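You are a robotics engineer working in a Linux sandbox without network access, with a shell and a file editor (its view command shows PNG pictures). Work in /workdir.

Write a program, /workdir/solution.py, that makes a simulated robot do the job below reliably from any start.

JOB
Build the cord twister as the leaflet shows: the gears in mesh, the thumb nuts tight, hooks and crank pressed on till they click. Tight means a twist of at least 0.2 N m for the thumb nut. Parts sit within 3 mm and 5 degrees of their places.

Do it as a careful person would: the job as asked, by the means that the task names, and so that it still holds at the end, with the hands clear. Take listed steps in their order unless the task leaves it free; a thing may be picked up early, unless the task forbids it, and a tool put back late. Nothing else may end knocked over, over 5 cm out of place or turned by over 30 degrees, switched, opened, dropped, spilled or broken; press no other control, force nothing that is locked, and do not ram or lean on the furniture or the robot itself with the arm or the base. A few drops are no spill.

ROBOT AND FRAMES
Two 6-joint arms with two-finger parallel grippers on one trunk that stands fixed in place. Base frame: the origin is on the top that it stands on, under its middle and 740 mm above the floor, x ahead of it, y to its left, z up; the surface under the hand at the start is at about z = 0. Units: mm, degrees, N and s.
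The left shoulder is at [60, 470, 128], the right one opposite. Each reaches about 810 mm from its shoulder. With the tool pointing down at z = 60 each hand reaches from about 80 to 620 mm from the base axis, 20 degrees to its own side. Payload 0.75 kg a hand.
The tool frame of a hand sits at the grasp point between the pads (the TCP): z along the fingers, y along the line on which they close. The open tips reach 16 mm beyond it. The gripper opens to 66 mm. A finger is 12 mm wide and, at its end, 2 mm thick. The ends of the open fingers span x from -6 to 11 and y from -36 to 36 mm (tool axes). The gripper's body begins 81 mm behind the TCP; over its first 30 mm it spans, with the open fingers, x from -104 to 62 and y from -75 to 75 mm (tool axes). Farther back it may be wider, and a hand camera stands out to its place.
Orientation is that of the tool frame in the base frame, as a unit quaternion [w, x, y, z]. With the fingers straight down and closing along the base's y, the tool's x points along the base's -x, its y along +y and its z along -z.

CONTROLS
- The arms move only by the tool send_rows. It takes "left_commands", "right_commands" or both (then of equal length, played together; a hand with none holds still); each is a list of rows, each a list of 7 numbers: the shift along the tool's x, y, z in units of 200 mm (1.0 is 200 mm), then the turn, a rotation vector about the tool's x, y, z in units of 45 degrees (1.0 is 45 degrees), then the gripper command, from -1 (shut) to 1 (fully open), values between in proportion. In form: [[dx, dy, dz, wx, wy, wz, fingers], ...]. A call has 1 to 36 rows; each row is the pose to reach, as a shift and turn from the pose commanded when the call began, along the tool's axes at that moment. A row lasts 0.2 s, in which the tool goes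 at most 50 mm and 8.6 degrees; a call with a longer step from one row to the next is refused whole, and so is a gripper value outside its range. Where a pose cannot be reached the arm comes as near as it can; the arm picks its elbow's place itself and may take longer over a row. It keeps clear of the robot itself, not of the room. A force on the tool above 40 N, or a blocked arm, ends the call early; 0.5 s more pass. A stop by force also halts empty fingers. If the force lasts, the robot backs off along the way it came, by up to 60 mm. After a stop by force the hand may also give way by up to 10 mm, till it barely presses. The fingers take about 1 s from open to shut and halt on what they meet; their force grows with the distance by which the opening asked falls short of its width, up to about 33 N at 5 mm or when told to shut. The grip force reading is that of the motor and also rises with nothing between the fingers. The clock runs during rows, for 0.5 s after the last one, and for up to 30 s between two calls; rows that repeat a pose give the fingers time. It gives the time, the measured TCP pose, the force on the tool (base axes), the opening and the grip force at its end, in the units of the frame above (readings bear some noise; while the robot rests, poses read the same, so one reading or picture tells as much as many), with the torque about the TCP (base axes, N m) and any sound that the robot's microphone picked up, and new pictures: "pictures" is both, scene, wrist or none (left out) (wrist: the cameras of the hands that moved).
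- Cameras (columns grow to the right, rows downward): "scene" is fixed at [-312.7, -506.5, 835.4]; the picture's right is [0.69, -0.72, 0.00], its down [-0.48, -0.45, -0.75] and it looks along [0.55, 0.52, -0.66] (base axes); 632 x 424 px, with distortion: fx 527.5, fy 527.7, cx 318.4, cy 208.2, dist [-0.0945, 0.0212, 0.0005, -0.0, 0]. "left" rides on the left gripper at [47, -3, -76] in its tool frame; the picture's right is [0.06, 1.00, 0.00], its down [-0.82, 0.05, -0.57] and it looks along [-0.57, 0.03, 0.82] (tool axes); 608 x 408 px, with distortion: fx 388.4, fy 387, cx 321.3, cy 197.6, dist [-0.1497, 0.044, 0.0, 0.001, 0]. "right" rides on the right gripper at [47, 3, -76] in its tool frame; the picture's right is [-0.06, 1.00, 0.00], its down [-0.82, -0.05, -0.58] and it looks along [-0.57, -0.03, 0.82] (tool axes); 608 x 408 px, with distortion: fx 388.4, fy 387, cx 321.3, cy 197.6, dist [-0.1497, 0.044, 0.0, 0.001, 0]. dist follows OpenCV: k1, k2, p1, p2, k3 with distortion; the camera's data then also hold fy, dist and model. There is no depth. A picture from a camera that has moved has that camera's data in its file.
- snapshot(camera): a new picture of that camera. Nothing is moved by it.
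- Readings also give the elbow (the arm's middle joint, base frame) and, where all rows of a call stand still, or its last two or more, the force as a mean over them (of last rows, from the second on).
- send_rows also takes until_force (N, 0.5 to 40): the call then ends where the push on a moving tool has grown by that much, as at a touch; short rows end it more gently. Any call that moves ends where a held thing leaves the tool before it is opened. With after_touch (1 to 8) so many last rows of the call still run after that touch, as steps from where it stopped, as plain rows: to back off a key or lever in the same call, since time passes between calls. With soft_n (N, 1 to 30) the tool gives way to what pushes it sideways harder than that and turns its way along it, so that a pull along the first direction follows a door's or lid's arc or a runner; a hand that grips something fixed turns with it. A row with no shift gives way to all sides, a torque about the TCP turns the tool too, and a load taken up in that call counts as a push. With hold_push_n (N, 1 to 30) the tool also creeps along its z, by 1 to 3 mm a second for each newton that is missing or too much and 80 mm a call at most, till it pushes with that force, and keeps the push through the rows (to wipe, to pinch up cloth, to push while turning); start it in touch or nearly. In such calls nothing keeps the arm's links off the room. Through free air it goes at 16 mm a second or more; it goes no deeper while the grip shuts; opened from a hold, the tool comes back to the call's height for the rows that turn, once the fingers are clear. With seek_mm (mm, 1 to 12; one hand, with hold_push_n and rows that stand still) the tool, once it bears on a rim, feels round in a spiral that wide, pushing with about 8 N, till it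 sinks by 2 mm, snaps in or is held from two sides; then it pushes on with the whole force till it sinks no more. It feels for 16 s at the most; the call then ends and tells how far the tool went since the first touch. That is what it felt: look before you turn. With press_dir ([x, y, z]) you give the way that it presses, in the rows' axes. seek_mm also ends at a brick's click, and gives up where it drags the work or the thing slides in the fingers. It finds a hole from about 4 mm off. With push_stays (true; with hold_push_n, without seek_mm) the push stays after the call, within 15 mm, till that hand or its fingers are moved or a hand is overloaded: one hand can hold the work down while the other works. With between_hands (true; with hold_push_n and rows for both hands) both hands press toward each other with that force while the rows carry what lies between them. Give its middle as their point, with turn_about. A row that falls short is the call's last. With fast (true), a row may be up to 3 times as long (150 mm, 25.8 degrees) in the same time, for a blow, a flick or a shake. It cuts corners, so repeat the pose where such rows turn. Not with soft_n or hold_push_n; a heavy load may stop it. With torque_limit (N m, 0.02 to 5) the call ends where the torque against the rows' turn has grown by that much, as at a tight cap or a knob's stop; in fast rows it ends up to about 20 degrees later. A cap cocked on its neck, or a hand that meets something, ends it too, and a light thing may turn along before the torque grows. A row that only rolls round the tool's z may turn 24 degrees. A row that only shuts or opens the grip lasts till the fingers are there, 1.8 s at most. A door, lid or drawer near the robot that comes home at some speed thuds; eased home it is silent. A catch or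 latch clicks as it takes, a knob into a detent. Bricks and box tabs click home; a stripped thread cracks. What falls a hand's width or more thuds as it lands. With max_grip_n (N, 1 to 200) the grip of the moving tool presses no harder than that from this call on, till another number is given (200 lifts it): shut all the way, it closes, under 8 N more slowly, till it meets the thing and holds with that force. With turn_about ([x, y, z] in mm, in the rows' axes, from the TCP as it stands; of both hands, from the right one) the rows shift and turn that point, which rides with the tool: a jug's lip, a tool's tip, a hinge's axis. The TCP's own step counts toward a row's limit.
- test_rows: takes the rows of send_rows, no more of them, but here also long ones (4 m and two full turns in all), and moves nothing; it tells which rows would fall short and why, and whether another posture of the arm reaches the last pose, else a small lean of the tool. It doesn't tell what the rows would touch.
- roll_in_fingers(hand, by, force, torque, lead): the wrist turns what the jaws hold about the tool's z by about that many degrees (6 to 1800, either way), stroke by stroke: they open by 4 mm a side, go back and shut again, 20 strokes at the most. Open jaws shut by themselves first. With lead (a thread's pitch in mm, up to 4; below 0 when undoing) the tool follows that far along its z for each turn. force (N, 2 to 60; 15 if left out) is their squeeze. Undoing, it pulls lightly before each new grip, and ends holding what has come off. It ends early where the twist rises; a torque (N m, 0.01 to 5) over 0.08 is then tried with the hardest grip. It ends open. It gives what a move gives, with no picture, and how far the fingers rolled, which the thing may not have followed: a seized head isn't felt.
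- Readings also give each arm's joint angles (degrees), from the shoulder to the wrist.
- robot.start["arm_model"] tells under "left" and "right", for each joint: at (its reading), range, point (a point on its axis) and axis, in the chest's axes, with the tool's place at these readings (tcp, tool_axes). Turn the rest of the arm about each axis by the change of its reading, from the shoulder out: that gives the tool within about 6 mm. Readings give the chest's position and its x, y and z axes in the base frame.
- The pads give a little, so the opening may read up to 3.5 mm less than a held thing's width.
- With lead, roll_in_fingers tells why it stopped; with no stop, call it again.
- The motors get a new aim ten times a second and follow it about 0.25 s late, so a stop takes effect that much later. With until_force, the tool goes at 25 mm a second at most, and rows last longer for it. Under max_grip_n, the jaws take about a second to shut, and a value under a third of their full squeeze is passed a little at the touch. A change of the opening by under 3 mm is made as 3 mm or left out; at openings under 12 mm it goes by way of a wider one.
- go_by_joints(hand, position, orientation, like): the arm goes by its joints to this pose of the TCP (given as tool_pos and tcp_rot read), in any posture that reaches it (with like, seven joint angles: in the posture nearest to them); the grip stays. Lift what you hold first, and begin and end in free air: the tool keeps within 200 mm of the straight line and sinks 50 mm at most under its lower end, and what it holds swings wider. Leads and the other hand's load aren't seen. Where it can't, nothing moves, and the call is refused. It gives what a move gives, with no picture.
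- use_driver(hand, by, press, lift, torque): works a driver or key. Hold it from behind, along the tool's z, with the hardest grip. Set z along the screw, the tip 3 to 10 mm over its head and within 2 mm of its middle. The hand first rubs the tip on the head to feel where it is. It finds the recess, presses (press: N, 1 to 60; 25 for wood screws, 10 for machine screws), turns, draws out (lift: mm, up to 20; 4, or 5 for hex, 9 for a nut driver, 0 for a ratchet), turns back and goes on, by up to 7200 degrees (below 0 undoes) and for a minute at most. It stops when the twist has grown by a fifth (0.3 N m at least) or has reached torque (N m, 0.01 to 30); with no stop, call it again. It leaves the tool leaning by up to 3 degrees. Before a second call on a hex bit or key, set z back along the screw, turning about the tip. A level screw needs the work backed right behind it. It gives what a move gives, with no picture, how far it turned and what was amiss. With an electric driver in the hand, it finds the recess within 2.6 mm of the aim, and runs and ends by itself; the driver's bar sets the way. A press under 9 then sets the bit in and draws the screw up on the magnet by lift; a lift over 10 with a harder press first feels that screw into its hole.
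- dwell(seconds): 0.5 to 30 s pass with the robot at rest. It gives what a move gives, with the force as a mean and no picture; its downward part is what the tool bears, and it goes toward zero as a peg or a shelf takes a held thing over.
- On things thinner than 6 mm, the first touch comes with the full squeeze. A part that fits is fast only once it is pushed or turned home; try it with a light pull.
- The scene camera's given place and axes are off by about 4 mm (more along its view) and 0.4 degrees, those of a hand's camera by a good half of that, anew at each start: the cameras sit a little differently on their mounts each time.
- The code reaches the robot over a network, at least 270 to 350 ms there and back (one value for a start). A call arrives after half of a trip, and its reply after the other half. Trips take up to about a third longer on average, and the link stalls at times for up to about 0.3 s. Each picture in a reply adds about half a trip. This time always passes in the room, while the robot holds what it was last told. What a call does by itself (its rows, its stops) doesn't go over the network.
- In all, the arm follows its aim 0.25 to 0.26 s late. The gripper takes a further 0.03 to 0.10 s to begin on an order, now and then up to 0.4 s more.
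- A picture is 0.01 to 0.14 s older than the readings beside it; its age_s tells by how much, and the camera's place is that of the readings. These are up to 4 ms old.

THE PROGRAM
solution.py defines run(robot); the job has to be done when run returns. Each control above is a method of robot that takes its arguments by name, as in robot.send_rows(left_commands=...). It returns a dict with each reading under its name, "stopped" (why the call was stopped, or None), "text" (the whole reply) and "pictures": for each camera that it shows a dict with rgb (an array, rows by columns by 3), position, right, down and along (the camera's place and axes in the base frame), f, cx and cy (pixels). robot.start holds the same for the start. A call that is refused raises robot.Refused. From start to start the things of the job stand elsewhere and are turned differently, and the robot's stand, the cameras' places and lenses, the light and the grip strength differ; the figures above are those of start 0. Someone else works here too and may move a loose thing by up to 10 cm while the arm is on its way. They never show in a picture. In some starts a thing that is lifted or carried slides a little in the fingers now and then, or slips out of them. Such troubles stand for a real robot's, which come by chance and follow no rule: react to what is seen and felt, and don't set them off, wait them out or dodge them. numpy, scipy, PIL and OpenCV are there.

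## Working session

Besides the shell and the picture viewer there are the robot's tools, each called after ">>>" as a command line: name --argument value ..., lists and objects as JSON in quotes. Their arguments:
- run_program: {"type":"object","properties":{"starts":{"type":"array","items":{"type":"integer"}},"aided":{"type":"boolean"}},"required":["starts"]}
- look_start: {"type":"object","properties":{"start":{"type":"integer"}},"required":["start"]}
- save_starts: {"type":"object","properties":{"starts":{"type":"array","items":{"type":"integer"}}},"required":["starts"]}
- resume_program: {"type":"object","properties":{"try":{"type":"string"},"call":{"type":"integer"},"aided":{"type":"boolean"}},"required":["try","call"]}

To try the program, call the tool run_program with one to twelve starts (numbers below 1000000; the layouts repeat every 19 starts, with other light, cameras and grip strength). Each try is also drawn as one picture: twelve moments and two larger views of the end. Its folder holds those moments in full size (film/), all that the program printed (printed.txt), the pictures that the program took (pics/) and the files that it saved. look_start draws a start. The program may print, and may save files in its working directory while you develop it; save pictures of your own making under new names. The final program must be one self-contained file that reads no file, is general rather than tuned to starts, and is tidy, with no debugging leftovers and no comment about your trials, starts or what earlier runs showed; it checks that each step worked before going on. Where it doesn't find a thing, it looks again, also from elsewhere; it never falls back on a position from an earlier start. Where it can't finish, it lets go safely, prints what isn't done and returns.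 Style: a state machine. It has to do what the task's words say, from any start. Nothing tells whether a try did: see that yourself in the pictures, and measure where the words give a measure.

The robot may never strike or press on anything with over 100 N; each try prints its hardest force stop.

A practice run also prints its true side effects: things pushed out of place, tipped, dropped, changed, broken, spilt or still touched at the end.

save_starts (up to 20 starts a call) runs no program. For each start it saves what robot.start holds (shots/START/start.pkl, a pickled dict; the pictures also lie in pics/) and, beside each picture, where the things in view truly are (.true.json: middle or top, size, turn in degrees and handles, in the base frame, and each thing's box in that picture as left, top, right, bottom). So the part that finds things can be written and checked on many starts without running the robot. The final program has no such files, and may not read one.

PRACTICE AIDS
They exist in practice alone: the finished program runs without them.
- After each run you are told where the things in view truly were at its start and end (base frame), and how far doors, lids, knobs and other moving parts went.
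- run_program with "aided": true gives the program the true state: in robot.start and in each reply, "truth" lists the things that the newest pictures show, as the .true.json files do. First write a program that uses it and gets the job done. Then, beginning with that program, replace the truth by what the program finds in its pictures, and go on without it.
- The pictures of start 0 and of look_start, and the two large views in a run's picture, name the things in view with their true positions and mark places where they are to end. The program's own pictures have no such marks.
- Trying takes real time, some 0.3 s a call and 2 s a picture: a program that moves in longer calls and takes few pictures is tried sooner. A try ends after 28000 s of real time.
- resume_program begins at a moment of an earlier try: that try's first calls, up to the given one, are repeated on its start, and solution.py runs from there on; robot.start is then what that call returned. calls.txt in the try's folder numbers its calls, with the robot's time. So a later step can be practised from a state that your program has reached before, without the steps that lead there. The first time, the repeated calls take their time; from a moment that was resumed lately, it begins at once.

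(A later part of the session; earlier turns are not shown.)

View /workdir/tmp/a.png

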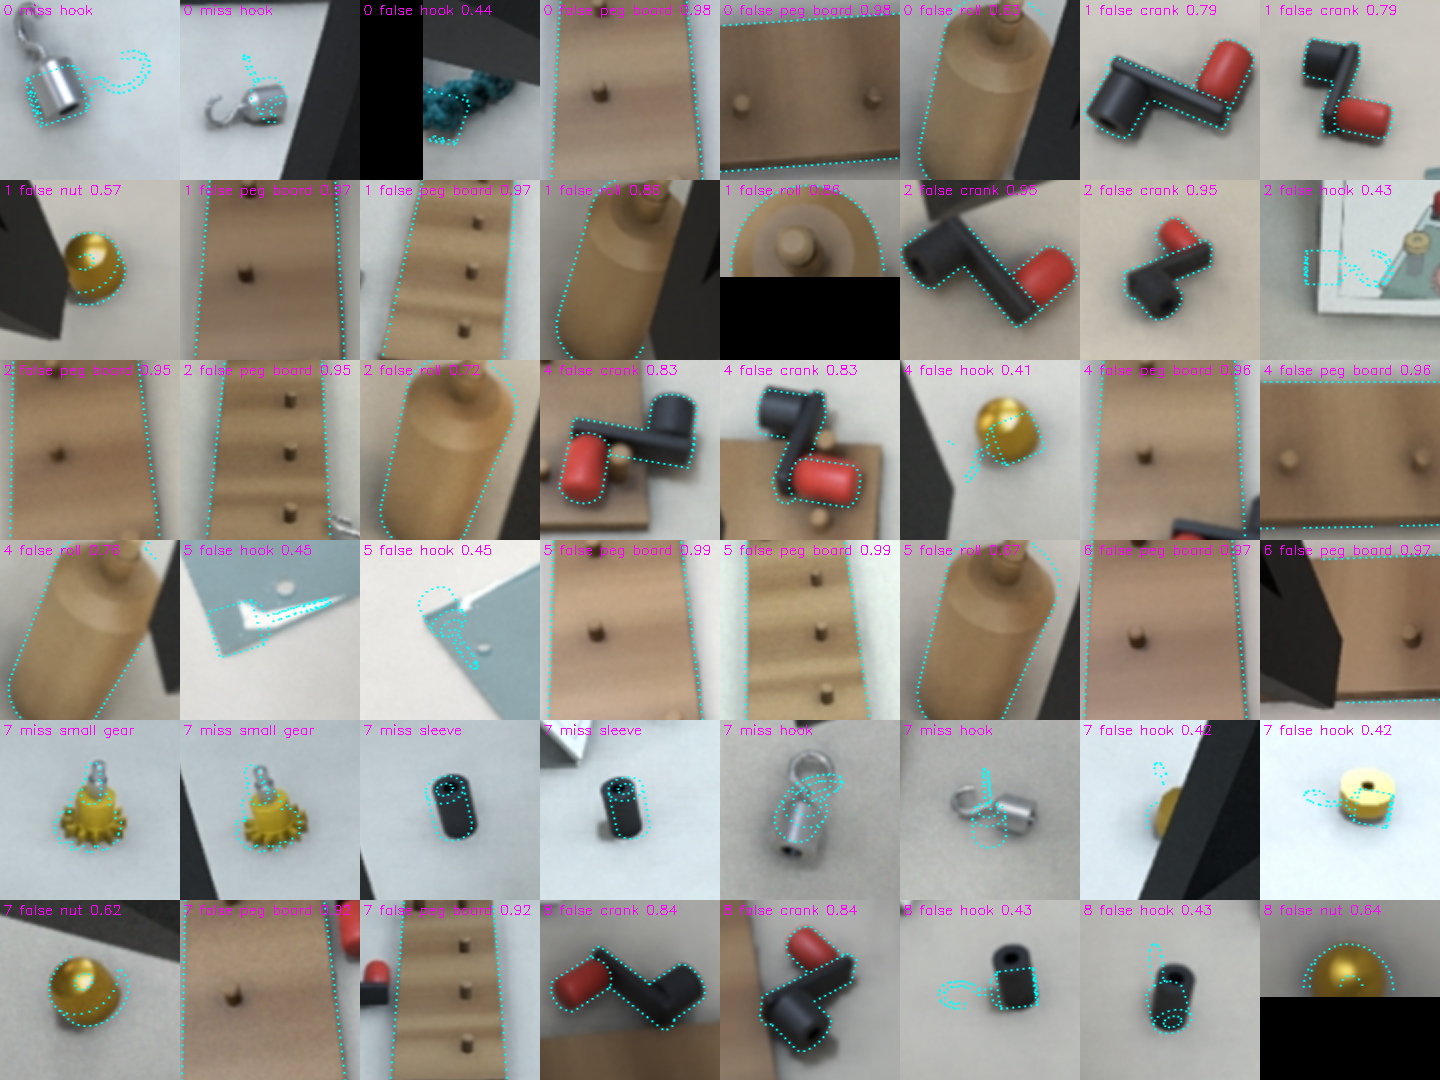

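```bash
cd /workdir; ls; wc -l src/*.py dev/*.py; cat src/g_job.py
```

```text
__pycache__
build.py
core.py
dev
devlib.py
dv.py
pics
runs
shots
solution.py
src
start0
tmp
vis0.py
   127 src/a_geometry.py
   311 src/b_vision.py
    98 src/c_shapes.py
   216 src/d_arm.py
   241 src/e_things.py
   151 src/f_plan.py
   701 src/g_job.py
   135 dev/devhead.py
     2 dev/e2.py
    14 dev/e3.py
    32 dev/e4.py
    25 dev/e5.py
    25 dev/e6.py
    19 dev/e7.py
    52 dev/exp1.py
     2 dev/full.py
     4 dev/t1.py
  2155 total

# ---------------------------------------------------------------------------
# The job, as a state machine
# ---------------------------------------------------------------------------

# A step of the leaflet: the part, its place on the base, and the heights at which its bore meets the pin, at which
# it comes to rest by its weight, and at which it is home. The nuts are gone over twice.
Step = collections.namedtuple("Step", "kind place entry rest seat")
STEPS = ([Step("middle gear", MIDDLE_PIN, PIN_TOP, WASHER_TOP, WASHER_TOP),
          Step("crank gear", CRANK_PIN, PIN_TOP, WASHER_TOP, WASHER_TOP)]
         + [Step("small gear", pin, PIN_TOP, WASHER_TOP, WASHER_TOP) for pin in SMALL_PINS]
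         + [Step("sleeve", post, POST_TOP, PLATE_TOP, PLATE_TOP) for post in POSTS]
         + [Step("cover", MIDDLE_PIN, POST_TOP, COVER_FOOT, COVER_FOOT)]
         + [Step("nut", post, POST_TOP, THREAD_TOP, COVER_TOP) for post in POSTS] * 2
         + [Step("hook", pin, SHAFT_TOP, CATCH_TOP, CATCH_FOOT) for pin in SMALL_PINS]
         + [Step("crank", CRANK_PIN, SHAFT_TOP, CATCH_TOP, CATCH_FOOT)])
TEETH = {"middle gear": 24, "crank gear": 24, "small gear": 12}
# Where the fingertips press a part home: the height on it, their opening and the greatest force.
PRESSES = {"cover": (25.0, SHUT, 10), "hook": (18.3, 7.0, 31), "crank": (22.2, SHUT, 31)}
NUT_OPENING, THREAD_PITCH, TIGHT, VERY_TIGHT = 38.0, 1.0, 0.27, 0.35
PATIENCE = 14

# Where the hands look from (x, y, yaw), and how they view the base (distance, yaw, angle from the vertical).
LOOKOUTS = {"left": [(300, 560, 0), (300, 380, 0), (300, 200, 0), (300, 40, 0), (330, 60, -170), (330, 200, -170),
                     (330, 380, -170), (340, 540, 165), (230, 300, 90), (400, 380, 90), (400, 500, -90),
                     (400, 230, -90), (200, 350, -90)],
            "right": [(300, -230, 0), (300, -60, 0), (330, -60, 170), (330, -230, 170), (170, -280, 90), (420, -280, 90)]}
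BASE_VIEWS = {"left": [(400, -50, 45), (260, -40, 30), (240, -50, 60), (260, 40, 30), (250, 90, 20), (260, -10, 10),
                       (260, -120, 10), (240, -170, 25), (300, -90, 40)],
              "right": [(300, 70, 40), (400, 60, 45), (450, 90, 50), (380, 30, 40), (280, 70, 55), (380, 110, 50)]}
# Where a part may be put down to be taken anew, and about where each hand does so.
SPOTS = [np.array([x, y, 0.0]) for x in range(110, 440, 25) for y in range(-155, 480, 25)]
STAGES = {"left": (240, 330, 0), "right": (220, -20, 0)}


def viewpoint(target, distance, yaw, slant):
    """The tool pose from which the hand's camera looks at a target."""
    rotation = hand_turn(yaw, slant - 35)
    return frame(np.asarray(target, float) - rotation @ (distance * np.array([-0.57, 0, 0.82]) + (47, 0, -76)), rotation)


def tips_at(point, yaw, aside):
    """The pose of the hand pointing straight down with its fingertips, aside mm along its x, at a point."""
    return frame(point - hand_turn(yaw) @ (aside, 0, TIP_Z), hand_turn(yaw))


def levelled(pose):
    return flat(pose[:3, 3] * (1, 1, 0), heading(pose[:, 0]))


class Job:
    """Each state is a method that returns the next one. A Trouble leads to recover, and too many of them to finish."""

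    def __init__(self, robot):
        self.robot = robot
        self.left, self.right = Arm(robot, "left"), Arm(robot, "right")
        self.arm = self.left
        self.base = self.leaflet = None
        self.things, self.ghosts, self.built = [], [], {}
        self.done = self.surveys = self.troubles = 0
        self.base_lost = self.fast = self.direct = False
        self.part = self.choice = self.opening = self.sighting = self.in_hand = None
        self.seat = self.seated = self.nut = self.stroke = None

    def work(self):
        state = self.survey
        while state:
            state = self.attempt(state)
        left_over = [step.kind for step in dict.fromkeys(STEPS[self.done:])]
        print("Not done: " + ", ".join(left_over) if left_over else "The cord twister is built.")

    def attempt(self, state):
        try:
            return state()
        except Exception as trouble:
            print(f"Step {self.done + 1}, {state.__name__}: {trouble}")
            self.troubles += 1
            if self.troubles > PATIENCE + 3:
                return None
            return self.recover if self.troubles <= PATIENCE and self.done < len(STEPS) else self.finish

    # What is known of the table

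    @property
    def step(self):
        return STEPS[self.done]

    @property
    def holding(self):
        return self.in_hand is not None and self.arm.gap > HOLDS[self.part.kind].width - 6

    def mounted(self, but=None):
        """The solids of the parts that are built in, in the base's frame."""
        return [solid for thing in self.built.values() if thing is not but for solid in thing.solids]

    def fixed(self, but=None):
        solids = list(ROBOT)
        if self.base is not None:
            solids += [solid.moved(self.base) for solid in BASE + self.mounted(but)]
        leaflets = [flat((485, y, 0)) for y in (-100, 150, 400)] if self.leaflet is None else [self.leaflet]
        return solids + [solid.moved(leaflet) for leaflet in leaflets for solid in LEAFLET]

    def room(self, but=None):
        return Room(self.fixed(but) + [solid for thing in self.things if thing is not self.part for solid in thing.solids])

    def load(self):
        """Points of the held part, in the tool frame."""
        if self.in_hand is None:
            return []
        corners = corners_of(SHAPES[self.part.kind])
        if self.part.kind == "cover":
            corners = np.linspace(*np.linspace(corners[[0, 4]], corners[[2, 6]], 12, axis=1), 16).reshape(-1, 3)
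        return [apply(self.in_hand, corners)]

    def doubt(self, thing):
        """How often such a thing was not to be had at this place."""
        return sum(ghost.kind == thing.kind and norm(ghost.middle - thing.middle) < 20 for ghost in self.ghosts)

    # Ways to take a part and to set it in

    def seats(self):
        """The poses that the part of this step may have on the base, in the base's frame."""
        step = self.step
        yaws = np.arange(0, 360, 15.0)
        if step.kind == "cover":
            yaws = [0.0]
        elif step.kind in TEETH and self.done:
            contact, pitch = heading(np.subtract(step.place, MIDDLE_PIN)), 360 / TEETH[step.kind]
            lead = (heading(self.built[STEPS[0]].pose[:, 0]) - contact) / 15
            yaws = contact + 180 + pitch * (0.5 - lead + np.arange(TEETH[step.kind]))
        return [flat((*step.place, step.seat), yaw) for yaw in yaws]

    def placing(self, in_hand, room):
        """The cost, the seat and the opening of the best way to build the part in from this hold, or None."""
        ways = []
        for seat in self.seats() if tilt_of(in_hand) > 132 else ():
            tool = self.base @ seat @ inv(in_hand)
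            fit = fitness(self.left, tool, room, HOLDS[self.step.kind].width, 60)
            if fit:
                askew = abs(heading(-seat[:, 0])) / 150 if self.step.kind == "crank" else 0
                ways.append((fit[0] + abs(self.left.solve(tool)[5]) / 400 + askew, seat, fit[1]))
        return min(ways, key=lambda way: way[0], default=None)

    def grips(self, arm, thing, room):
        """The ways in which an arm can take a thing, as (cost, choice, opening), the best first."""
        ways = []
        for cost, *choice in grip_choices(thing):
            tool = grip_on(thing, *choice)
            fit = fitness(arm, tool, room, HOLDS[thing.kind].width)
            if fit:
                ways.append((cost + fit[0] + abs(arm.solve(tool)[5]) / 400, choice, fit[1]))
        return sorted(ways, key=lambda way: way[0])

    def final_grip(self, thing, room):
        """The best grip of the left hand on a thing from which it can be built in, or None."""
        best = None
        for cost, choice, opening in self.grips(self.left, thing, room):
            if best and best[0] < cost + 1:
                break
            in_hand = inv(grip_on(thing, *choice)) @ thing.pose
            way = tilt_of(in_hand) > 134 and self.placing(in_hand, room)
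            if way and (best is None or cost + way[0] < best[0]):
                best = cost + way[0], choice, opening
        return best

    def staging(self, arm, in_hand, room):
        """The cost, the pose and the opening of a good way to put the part down for the left hand, or None."""
        kind, rest, ways = self.part.kind, resting(self.part), []
        for spot in sorted(SPOTS, key=lambda spot: norm(spot - STAGES[arm.side])):
            poses = [flat(spot, yaw) @ rest for yaw in range(0, 360, 30)]
            fits = [(fitness(arm, pose @ inv(in_hand), room, HOLDS[kind].width), Thing(kind, pose)) for pose in poses
                    if room.free(Thing(kind, pose))]
            fits = sorted((entry for entry in fits if entry[0]), key=lambda entry: entry[0][0])
            for (cost, opening), moved in fits[:1 if self.part.upright and kind != "cover" else None]:
                final = self.final_grip(moved, room)
                if final:
                    ways.append((cost + final[0], moved.pose, opening))
                elif arm is self.right and self.grips(self.left, moved, room):
                    ways.append((cost + 20, moved.pose, opening))
            if len(ways) >= (4 if self.part.upright else 12):
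                break
        return min(ways, key=lambda way: way[0], default=None)

    # Moves

    def use(self, arm):
        """Make this the working arm, with the other one out of its way."""
        for other in (self.left, self.right):
            if other is not arm and norm((other.pose - PARKED[other.side])[:3, 3]) > 30:
                other.follow(route(other, PARKED[other.side], self.room()))
        self.arm = arm or self.arm

    def travel(self, goal, picture=False):
        pace = 35.0 if self.in_hand is None else 22.0
        self.arm.follow(route(self.arm, goal, self.room(), self.load(), pace), picture)

    def view_from(self, poses, clearance=15):
        """Yield a picture from each of the poses that the working arm can get to."""
        arm, room = self.arm, self.room()
        for pose in poses:
            cost = strain(arm, pose, WIDE)
            if cost is not None and cost < 5 and room.clearance(pose, WIDE, True, self.load()) > clearance:
                arm.opening = WIDE if self.in_hand is None else SHUT
                try:
                    self.travel(pose, picture=True)
                except OutOfReach:
                    continue
                yield arm.look()

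    def view_round(self, place, distance, count):
        """Yield so many pictures of a place from different sides."""
        outwards = heading(place - SHOULDER[self.arm.side])
        sides = ((0, 25), (55, 25), (-55, 25), (0, 50), (110, 20), (-110, 20), (30, 45), (-30, 45), (160, 15))
        poses = [viewpoint(place, distance, outwards + aside, slant) for aside, slant in sides]
        return itertools.islice(self.view_from(poses), count)

    def descend(self, goal, heights=(10, 4, 0)):
        """Come down to a pose in short moves, each of which takes out what the last one left."""
        for height in heights:
            self.arm.go(backed(goal, height), pace=12)
        self.arm.settle(goal)

    def push(self, force):
        """Push straight down, a little harder each time, until there is a click or the force is reached."""
        arm, start = self.arm, self.arm.pose
        for depth in range(7, 38, 3):
            arm.follow([arm.solve(shifted(start, -Z * depth))], pressing=True)
            self.note("push", depth, (arm.pose - start)[:3, 3], arm.push, arm.clicked)
            if arm.clicked or arm.push > force or arm.pose[2, 3] < start[2, 3] - 9:
                break
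        arm.relax()

    def let_go(self, opening):
        self.arm.grip(opening)
        self.in_hand = None
        self.rise()

    def rise(self):
        self.arm.go(raised(self.arm, backed(self.arm.pose, 45), 0), pace=15)

    # Measurements

    def relook(self, shots, reach):
        """Measure the part anew; tells whether it lies about as it was thought to."""
        part, about = self.part, frame(apply(self.part.pose, HOLDS[self.part.kind].point))
        others = [solid for thing in self.things if thing is not part and norm(thing.middle - part.middle) < 150
                  for solid in thing.solids]
        turns, tips = ((0,), (0,)) if part.upright else ((-12, -6, 0, 6, 12), (0,))
        if part.kind in TEETH:
            turns = np.arange(4) * 90 / TEETH[part.kind]
        elif part.kind == "hook" and not part.upright:
            turns, tips = (-12, -6, 0, 6, 12, 174, 186), np.array([90, 104]) - tilt_of(part.pose)
        across = towards(heading(part.pose[:, 2]) + 90)
        poses = [about @ frame(rotation=turn(Z * angle) @ turn(across * tip)) @ inv(about) @ part.pose
                 for angle in turns for tip in tips]
        thing = identify(part.kind, shots, poses, reach, others)
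        self.note("relook", shots, thing)
        if thing.score < LOOKS[part.kind].support:
            raise Trouble(f"the {part.kind} is not where it was")
        change = step_between(grip_on(part, *self.choice), grip_on(thing, *self.choice))
        tipped = abs(tilt_of(thing.pose) - tilt_of(part.pose)) > 7
        part.pose = thing.pose
        return norm(change[:3]) < reach + 3 and norm(change[3:]) < 20 and not (tipped and self.direct)

    def measure_hold(self):
        """Measure how the part sits in the fingers."""
        shot = self.arm.look()
        if not self.holding:
            raise Trouble(f"the {self.part.kind} has slipped out")
        fit = fit_held(shot, self.part.kind, self.in_hand)
        self.note("hold", shot, fit, self.in_hand)
        if fit.support > 0.4:
            self.in_hand = inv(shot.tool) @ fit.pose

    def base_marks(self, but=None):
        """The solids by which the base is measured, in its frame, and the parts that may hide them."""
        if any(step.kind == "cover" and thing is not but for step, thing in self.built.items()):
            return [solid for solid in BASE + self.mounted(but) if solid.paint and solid.corners[:, 2].max() > 40], []
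        return BASE, [solid.moved(self.base) for solid in self.mounted()]

    def measure_base(self, shot, but=None, spread=(1, 1, 0.7, 0.15, 0.15, 0.4)):
        """The base's pose as this picture has it."""
        marks, others = self.base_marks(but)
< truncated lines 317-425 >
... if not ways:
            raise Trouble(f"the {self.part.kind} cannot be taken")
        _, self.choice, self.opening, arm, self.direct = min(ways, key=lambda way: way[0])
        self.use(arm)
        return self.locate

    def locate(self):
        """Look at the part from close by."""
        tool, pitch = grip_on(self.part, *self.choice), self.choice[1]
        yaw = heading(np.cross(tool[:3, 1], Z))
        poses = [backed(tool, 55)] if -40 < pitch <= 0 and self.part.upright else []
        poses += [viewpoint(apply(tool, pad_of(self.part.kind)), distance, yaw + aside, 35 + share * pitch)
                  for aside in (0, 45, -45, 90, -90, 180) for share in (0.4, 0) for distance in (165, 210)]
        self.sighting = next(self.view_from(poses, 5), None)
        if self.sighting is None:
            self.arm.failures.append(tool)
            raise Trouble(f"the {self.part.kind} cannot be looked at")
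        if self.relook([self.sighting], 10):
            return self.grasp
        self.troubles += 0.5
        return self.plan if self.troubles < PATIENCE else self.finish

    def grasp(self):
        arm, part = self.arm, self.part
        arm.opening = self.opening
        self.travel(backed(grip_on(part, *self.choice), 36))
        arm.go(backed(grip_on(part, *self.choice), 12), picture=True)
        if not self.relook([self.sighting, arm.look()], 3):
            raise Trouble(f"the {part.kind} has moved")
        self.descend(grip_on(part, *self.choice), (5, 0))
        tool = arm.pose
        arm.grip(SHUT)
        self.note("gripped", arm.gap, step_between(grip_on(part, *self.choice), tool))
        if not -4.5 < arm.gap - HOLDS[part.kind].width < 2:
            arm.failures.append(tool)
            raise Trouble(f"the {part.kind} is not in the fingers")
        self.in_hand = inv(tool) @ part.pose
        self.in_hand[1, 3] -= apply(self.in_hand, HOLDS[part.kind].point)[1]
        arm.go(backed(tool, 40), pace=12, picture=True)
        self.measure_hold()
        return self.carry if self.direct else self.put_down

    def put_down(self):
        """Set the part on a free spot, from where the left hand takes it anew."""
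        arm, way = self.arm, self.staging(self.arm, self.in_hand, self.room())
        if not way:
            raise Trouble(f"there is no room to put the {self.part.kind} down")
        _, goal, self.opening = way
        self.travel(shifted(goal @ inv(self.in_hand), Z * 30), picture=True)
        self.measure_hold()
        tool = goal @ inv(self.in_hand)
        arm.go(shifted(tool, Z * 4), pace=10)
        arm.go(shifted(tool, -Z * 1.5), pace=4, pressing=True)
        arm.relax()
        self.part.pose = shifted(goal, (arm.pose - tool)[:3, 3] * (1, 1, 0))
        self.note("put", self.part.middle, step_between(tool, arm.pose))
        self.let_go(self.opening)
        self.troubles += 0.5
        return self.plan if self.troubles < PATIENCE else self.finish

    # States: building a part in

    def carry(self):
        """Bring the part over its seat, and measure both from there."""
        step, way = self.step, self.placing(self.in_hand, self.room())
        if not way:
            return self.put_down
        _, self.seat, self.opening = way
        self.travel(shifted(self.base @ self.seat @ inv(self.in_hand), Z * (step.entry + 22 - step.seat)), picture=True)
        self.measure_hold()
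        self.seated = self.measure_base(self.arm.look()) @ self.seat @ inv(self.in_hand)
        if norm(step_between(self.arm.pose, self.seated)[3:]) > 3:
            self.arm.go(self.over(step.entry + 16), pace=12, picture=True)
            self.measure_hold()
            self.seated = self.measure_base(self.arm.look()) @ self.seat @ inv(self.in_hand)
        return self.insert

    def over(self, height):
        """The tool pose that has the held part over its seat at this height."""
        return shifted(self.seated, Z * (height - self.step.seat))

    def height(self):
        return self.step.seat + ((self.arm.pose - self.seated) @ self.in_hand)[2, 3]

    def work_in(self, height):
        """If the held part has stuck above a height, feel round and twist it under a light push until it sinks."""
        arm, stuck = self.arm, self.height()
        if stuck < height:
            return
        start, twist = self.over(stuck - 4) @ self.in_hand, 180 / TEETH.get(self.step.kind, 120)
        for angles in np.arange(0, 1440, 30).reshape(-1, 6):
            poses = [nudged(start, np.r_[(0.5 + angle / 700) * towards(angle), 0, 0, twist * np.sin(np.radians(angle))])
                     for angle in angles]
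            arm.follow([arm.solve(pose @ inv(self.in_hand)) for pose in poses], pressing=True)
            self.note("wiggle", self.height(), arm.push)
            if self.height() < max(stuck - 2.5, height - 1):
                self.seated = shifted(arm.pose, Z * (self.step.seat - self.height()))
                return
        raise Trouble(f"the {self.step.kind} does not go on")

    def insert(self):
        arm, step = self.arm, self.step
        self.descend(self.over(step.entry + 1.5))
        self.note("over", step_between(self.over(step.entry + 1.5) @ self.in_hand, arm.pose @ self.in_hand))
        first, last = step.entry - 7, step.rest - 2.5
        for height in np.linspace(first, last, 2 + int((first - last) / 12)):
            arm.go(self.over(height), pace=6, pressing=True)
            self.note("down", height, self.height(), step_between(self.seated, arm.pose)[:2], arm.push)
            self.work_in(max(height, step.rest) + 4.5)
        arm.clicked = False
        if step.kind == "hook":
            self.push(24)
        else:
            arm.relax()
        self.fast = arm.clicked or step.rest == step.seat
        self.things.remove(self.part)
        self.built[step] = Thing(step.kind, self.seat if self.fast else shifted(self.seat, Z * (step.rest - step.seat)))
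        self.let_go(self.opening)
        return self.check

    def check(self):
        """See whether the part of this step is in its place."""
        step, thing = self.step, self.built[self.step]
        self.use(self.left)
        fits = []
        for shot in self.view_round(self.base[:3, 3] + Z * 10, 230, 3):
            base = self.measure_base(shot, thing, (3, 3, 0.7, 0.15, 0.15, 2))
            self.base = levelled(base)
            fits.append(self.measure_built(shot, base, thing))
            found = inv(base) @ fits[-1].pose
            if fits[-1].support > 0.4 and norm(found[:2, 3] - step.place) < 3 and found[2, 3] < thing.pose[2, 3] + 3.5:
                if step.kind != "cover":
                    thing.pose = flat(thing.pose[:3, 3], heading(found[:, 0]))
                if step.kind in TEETH and self.done:
                    middle = self.built[STEPS[0]]
                    teeth = inv(base) @ self.measure_built(shot, base, middle).pose
                    middle.pose = flat(middle.pose[:3, 3], heading(teeth[:, 0]))
                return self.go_on
        if not fits:
            raise Trouble("the base cannot be looked at")
        best = max(fits, key=lambda fit: fit.support)
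        return self.mend(best.pose if best.support > 0.5 else None)

    def go_on(self):
        """Make the part fast, or if it is, turn to the next step."""
        if not self.fast:
            return self.reach_nut if self.step.kind == "nut" else self.press
        self.done += 1
        self.troubles, self.fast, self.left.failures, self.right.failures = 0, False, [], []
        return self.choose

    def mend(self, pose):
        """The next state for a part that is not in its place: it stands proud at a pose, or it is gone."""
        step, self.fast = self.step, False
        self.troubles += 1
        if self.troubles > PATIENCE:
            return self.finish
        if pose is not None and step.kind == "nut":
            self.built[step].pose[2, 3] = COVER_TOP + THREAD_PITCH / 4
        if pose is not None and step.kind in ("nut", *PRESSES):
            return self.go_on
        planned = self.base @ self.built.pop(step).pose
        self.part = Thing(step.kind, planned if pose is None else pose)
        self.things.append(self.part)
        return self.seek if pose is None else self.plan

    def press(self):
        """Press the part home with the fingertips."""
        arm, step, thing = self.arm, self.step, self.built[self.step]
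        height, opening, force = PRESSES[step.kind]
        room, ways = self.room(thing), []
        for yaw in range(0, 360, 180 if step.kind == "hook" else 15):
            hold = tips_at(Z * height, yaw, PAD_X)
            cost = strain(arm, self.base @ thing.pose @ hold, opening)
            if cost is not None and room.clearance(self.base @ thing.pose @ hold, WIDE / 2) > 0:
                ways.append((cost + abs(arm.solve(self.base @ thing.pose @ hold)[5]) / 400, hold))
        if not ways:
            raise Trouble(f"the {step.kind} cannot be pressed")
        hold = min(ways, key=lambda way: way[0])[1]
        arm.opening = WIDE
        self.travel(shifted(self.base @ thing.pose @ hold, Z * 45), picture=True)
        tool = self.measure_base(arm.look(), thing) @ thing.pose @ hold
        arm.grip(opening)
        self.descend(shifted(tool, Z * 2.5), (26, 8, 0))
        arm.clicked = False
        self.push(force)
        self.rise()
        self.fast = arm.clicked or step.kind == "cover"
        if not self.fast:
            raise Trouble(f"the {step.kind} has not clicked")
        thing.pose[2, 3] = step.seat
        return self.check

    # States: screwing a nut down

    def reach_nut(self):
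        """Come over the nut, and find how far there is room to turn."""
        self.use(self.left)
        arm, room, pose = self.arm, self.room(), self.built[self.step].pose
        self.nut = apply(self.base, pose[:3, 3])
        joints = arm.solve(tips_at(self.nut + Z * 5, 0, 0))
        if joints is None:
            raise Trouble("the nut is out of reach")
        poses = {roll: true_pose(arm.side, np.r_[joints[:5], roll], arm.errors) for roll in range(-165, 166, 15)}
        runs = itertools.groupby(poses, lambda roll: room.clearance(poses[roll], NUT_OPENING) > 1)
        rolls = max((list(run) for free, run in runs if free), key=len, default=[])
        if len(rolls) < 6:
            raise Trouble("there is no room to turn the nut")
        self.stroke = rolls[0], rolls[-1]
        arm.opening = NUT_OPENING
        self.travel(shifted(poses[rolls[2]], Z * 22))
        return self.screw if pose[2, 3] > COVER_TOP else self.tighten

    def take_nut(self):
        """Wind the open hand back, centre it on the nut and shut it. Returns the twist of the wrist's own friction."""
        arm = self.arm
        arm.grip(NUT_OPENING)
        arm.roll(self.stroke[0] - arm.joints[5], picture=True)
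        drag, shot = np.clip(abs(arm.twist), 0.05, 0.14), arm.look()
        pose = scan([shot], SHAPES["nut"], [frame(self.nut)], 10)[0]
        fit = Fit([shot], SHAPES["nut"], pose, (2, 2, 2, 0.3, 0.3, 0.01), (8, 5, 3, 2))
        self.note("nut", shot, fit)
        if fit.support < 0.45:
            raise Trouble("the nut is not on its post")
        self.base = shifted(self.base, (fit.pose[:3, 3] - self.nut) * (1, 1, 0))
        self.nut = fit.pose[:3, 3]
        goal = tips_at(self.nut + Z * 5, heading(-arm.pose[:, 0]), 0)
        miss = step_between(arm.pose, goal)
        if norm(miss[2:5]) > 1.2 or norm(miss[:2]) > 2.5:
            arm.go(shifted(goal, Z * 4), pace=6)
            arm.go(goal, pace=6)
        arm.settle(goal)
        arm.grip(SHUT)
        self.note("shut", step_between(goal, arm.pose), arm.gap, drag)
        if arm.gap < HOLDS["nut"].width - 5:
            raise Trouble("the nut is not in the fingers")
        return drag

    def screw(self):
        """One stroke: fast as far as the nut is sure to run free, then slowly until it meets the cover."""
        arm, pose = self.arm, self.built[self.step].pose
        self.take_nut()
        if pose[2, 3] == THREAD_TOP:
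            arm.go(shifted(arm.pose, -Z * 2.5), pace=6, pressing=True)
        while arm.joints[5] < self.stroke[1] - 15 and not arm.reply["stopped"]:
            start, free = arm.joints[5], 360 * ((pose[2, 3] - COVER_TOP) / THREAD_PITCH - 0.3)
            if free > 20:
                arm.roll(min(free, self.stroke[1] - start), torque_limit=0.2)
            else:
                arm.roll(min(135, self.stroke[1] - start), 4.5, torque_limit=0.15)
            pose[2, 3] = max(pose[2, 3] - THREAD_PITCH * (arm.joints[5] - start) / 360, COVER_TOP + THREAD_PITCH / 4)
            self.note("stroke", arm.joints[5] - start, pose[2, 3], arm.twist, arm.push, arm.reply["stopped"])
        if arm.reply["stopped"]:
            pose[2, 3] = COVER_TOP
            self.let_go(NUT_OPENING + 10)
            return self.reach_nut
        self.troubles += (self.stroke[1] - self.stroke[0]) / 330 * (free < 20)
        return self.screw if self.troubles < PATIENCE else self.finish

    def tighten(self):
        """Turn on by small steps until the nut is well tight or the fingers have slipped round one of its corners."""
        arm, drag, twists = self.arm, self.take_nut(), [0.0]
        while len(twists) < 16 and twists[-1] < VERY_TIGHT:
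            arm.roll(4, 2.1)
            twists.append(arm.twist - drag)
        self.note("twists", np.array(twists))
        self.let_go(NUT_OPENING + 10)
        self.fast = max(twists) > TIGHT
        if not self.fast:
            self.built[self.step].pose[2, 3] = COVER_TOP + THREAD_PITCH / 4
            raise Trouble("the nut is not tight yet")
        return self.check

    # States: troubles and the end

    def recover(self):
        """Get the hand clear, and take the step up again from where things are now."""
        arm = self.arm
        if not self.holding:
            if self.in_hand is not None:
                self.part.pose, self.in_hand = arm.pose @ self.in_hand, None
            if arm.opening == SHUT:
                arm.grip(min(WIDE, arm.gap + 14))
        if arm.pose[2, 3] < 100:
            self.rise()
        if self.base_lost:
            return self.seek_base
        if self.step in self.built:
            return self.check
        if self.holding:
            return self.carry if self.direct and self.troubles % 4 < 3 else self.put_down
        return self.survey if self.part is None else self.seek

    def finish(self):
        """Set down what is still held, and take both hands out of the way."""
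        arm = self.arm
        if self.holding and self.troubles < PATIENCE + 2:
            self.put_down()
        elif self.holding:
            arm.go(shifted(arm.pose, -Z * self.room().clearance(arm.pose, arm.gap, False, self.load())), pace=6)
        if arm.opening == SHUT:
            self.let_go(min(WIDE, arm.gap + 14))
        self.use(None)

    def note(self, *words):
        pass


def run(robot):
    Job(robot).work()
```

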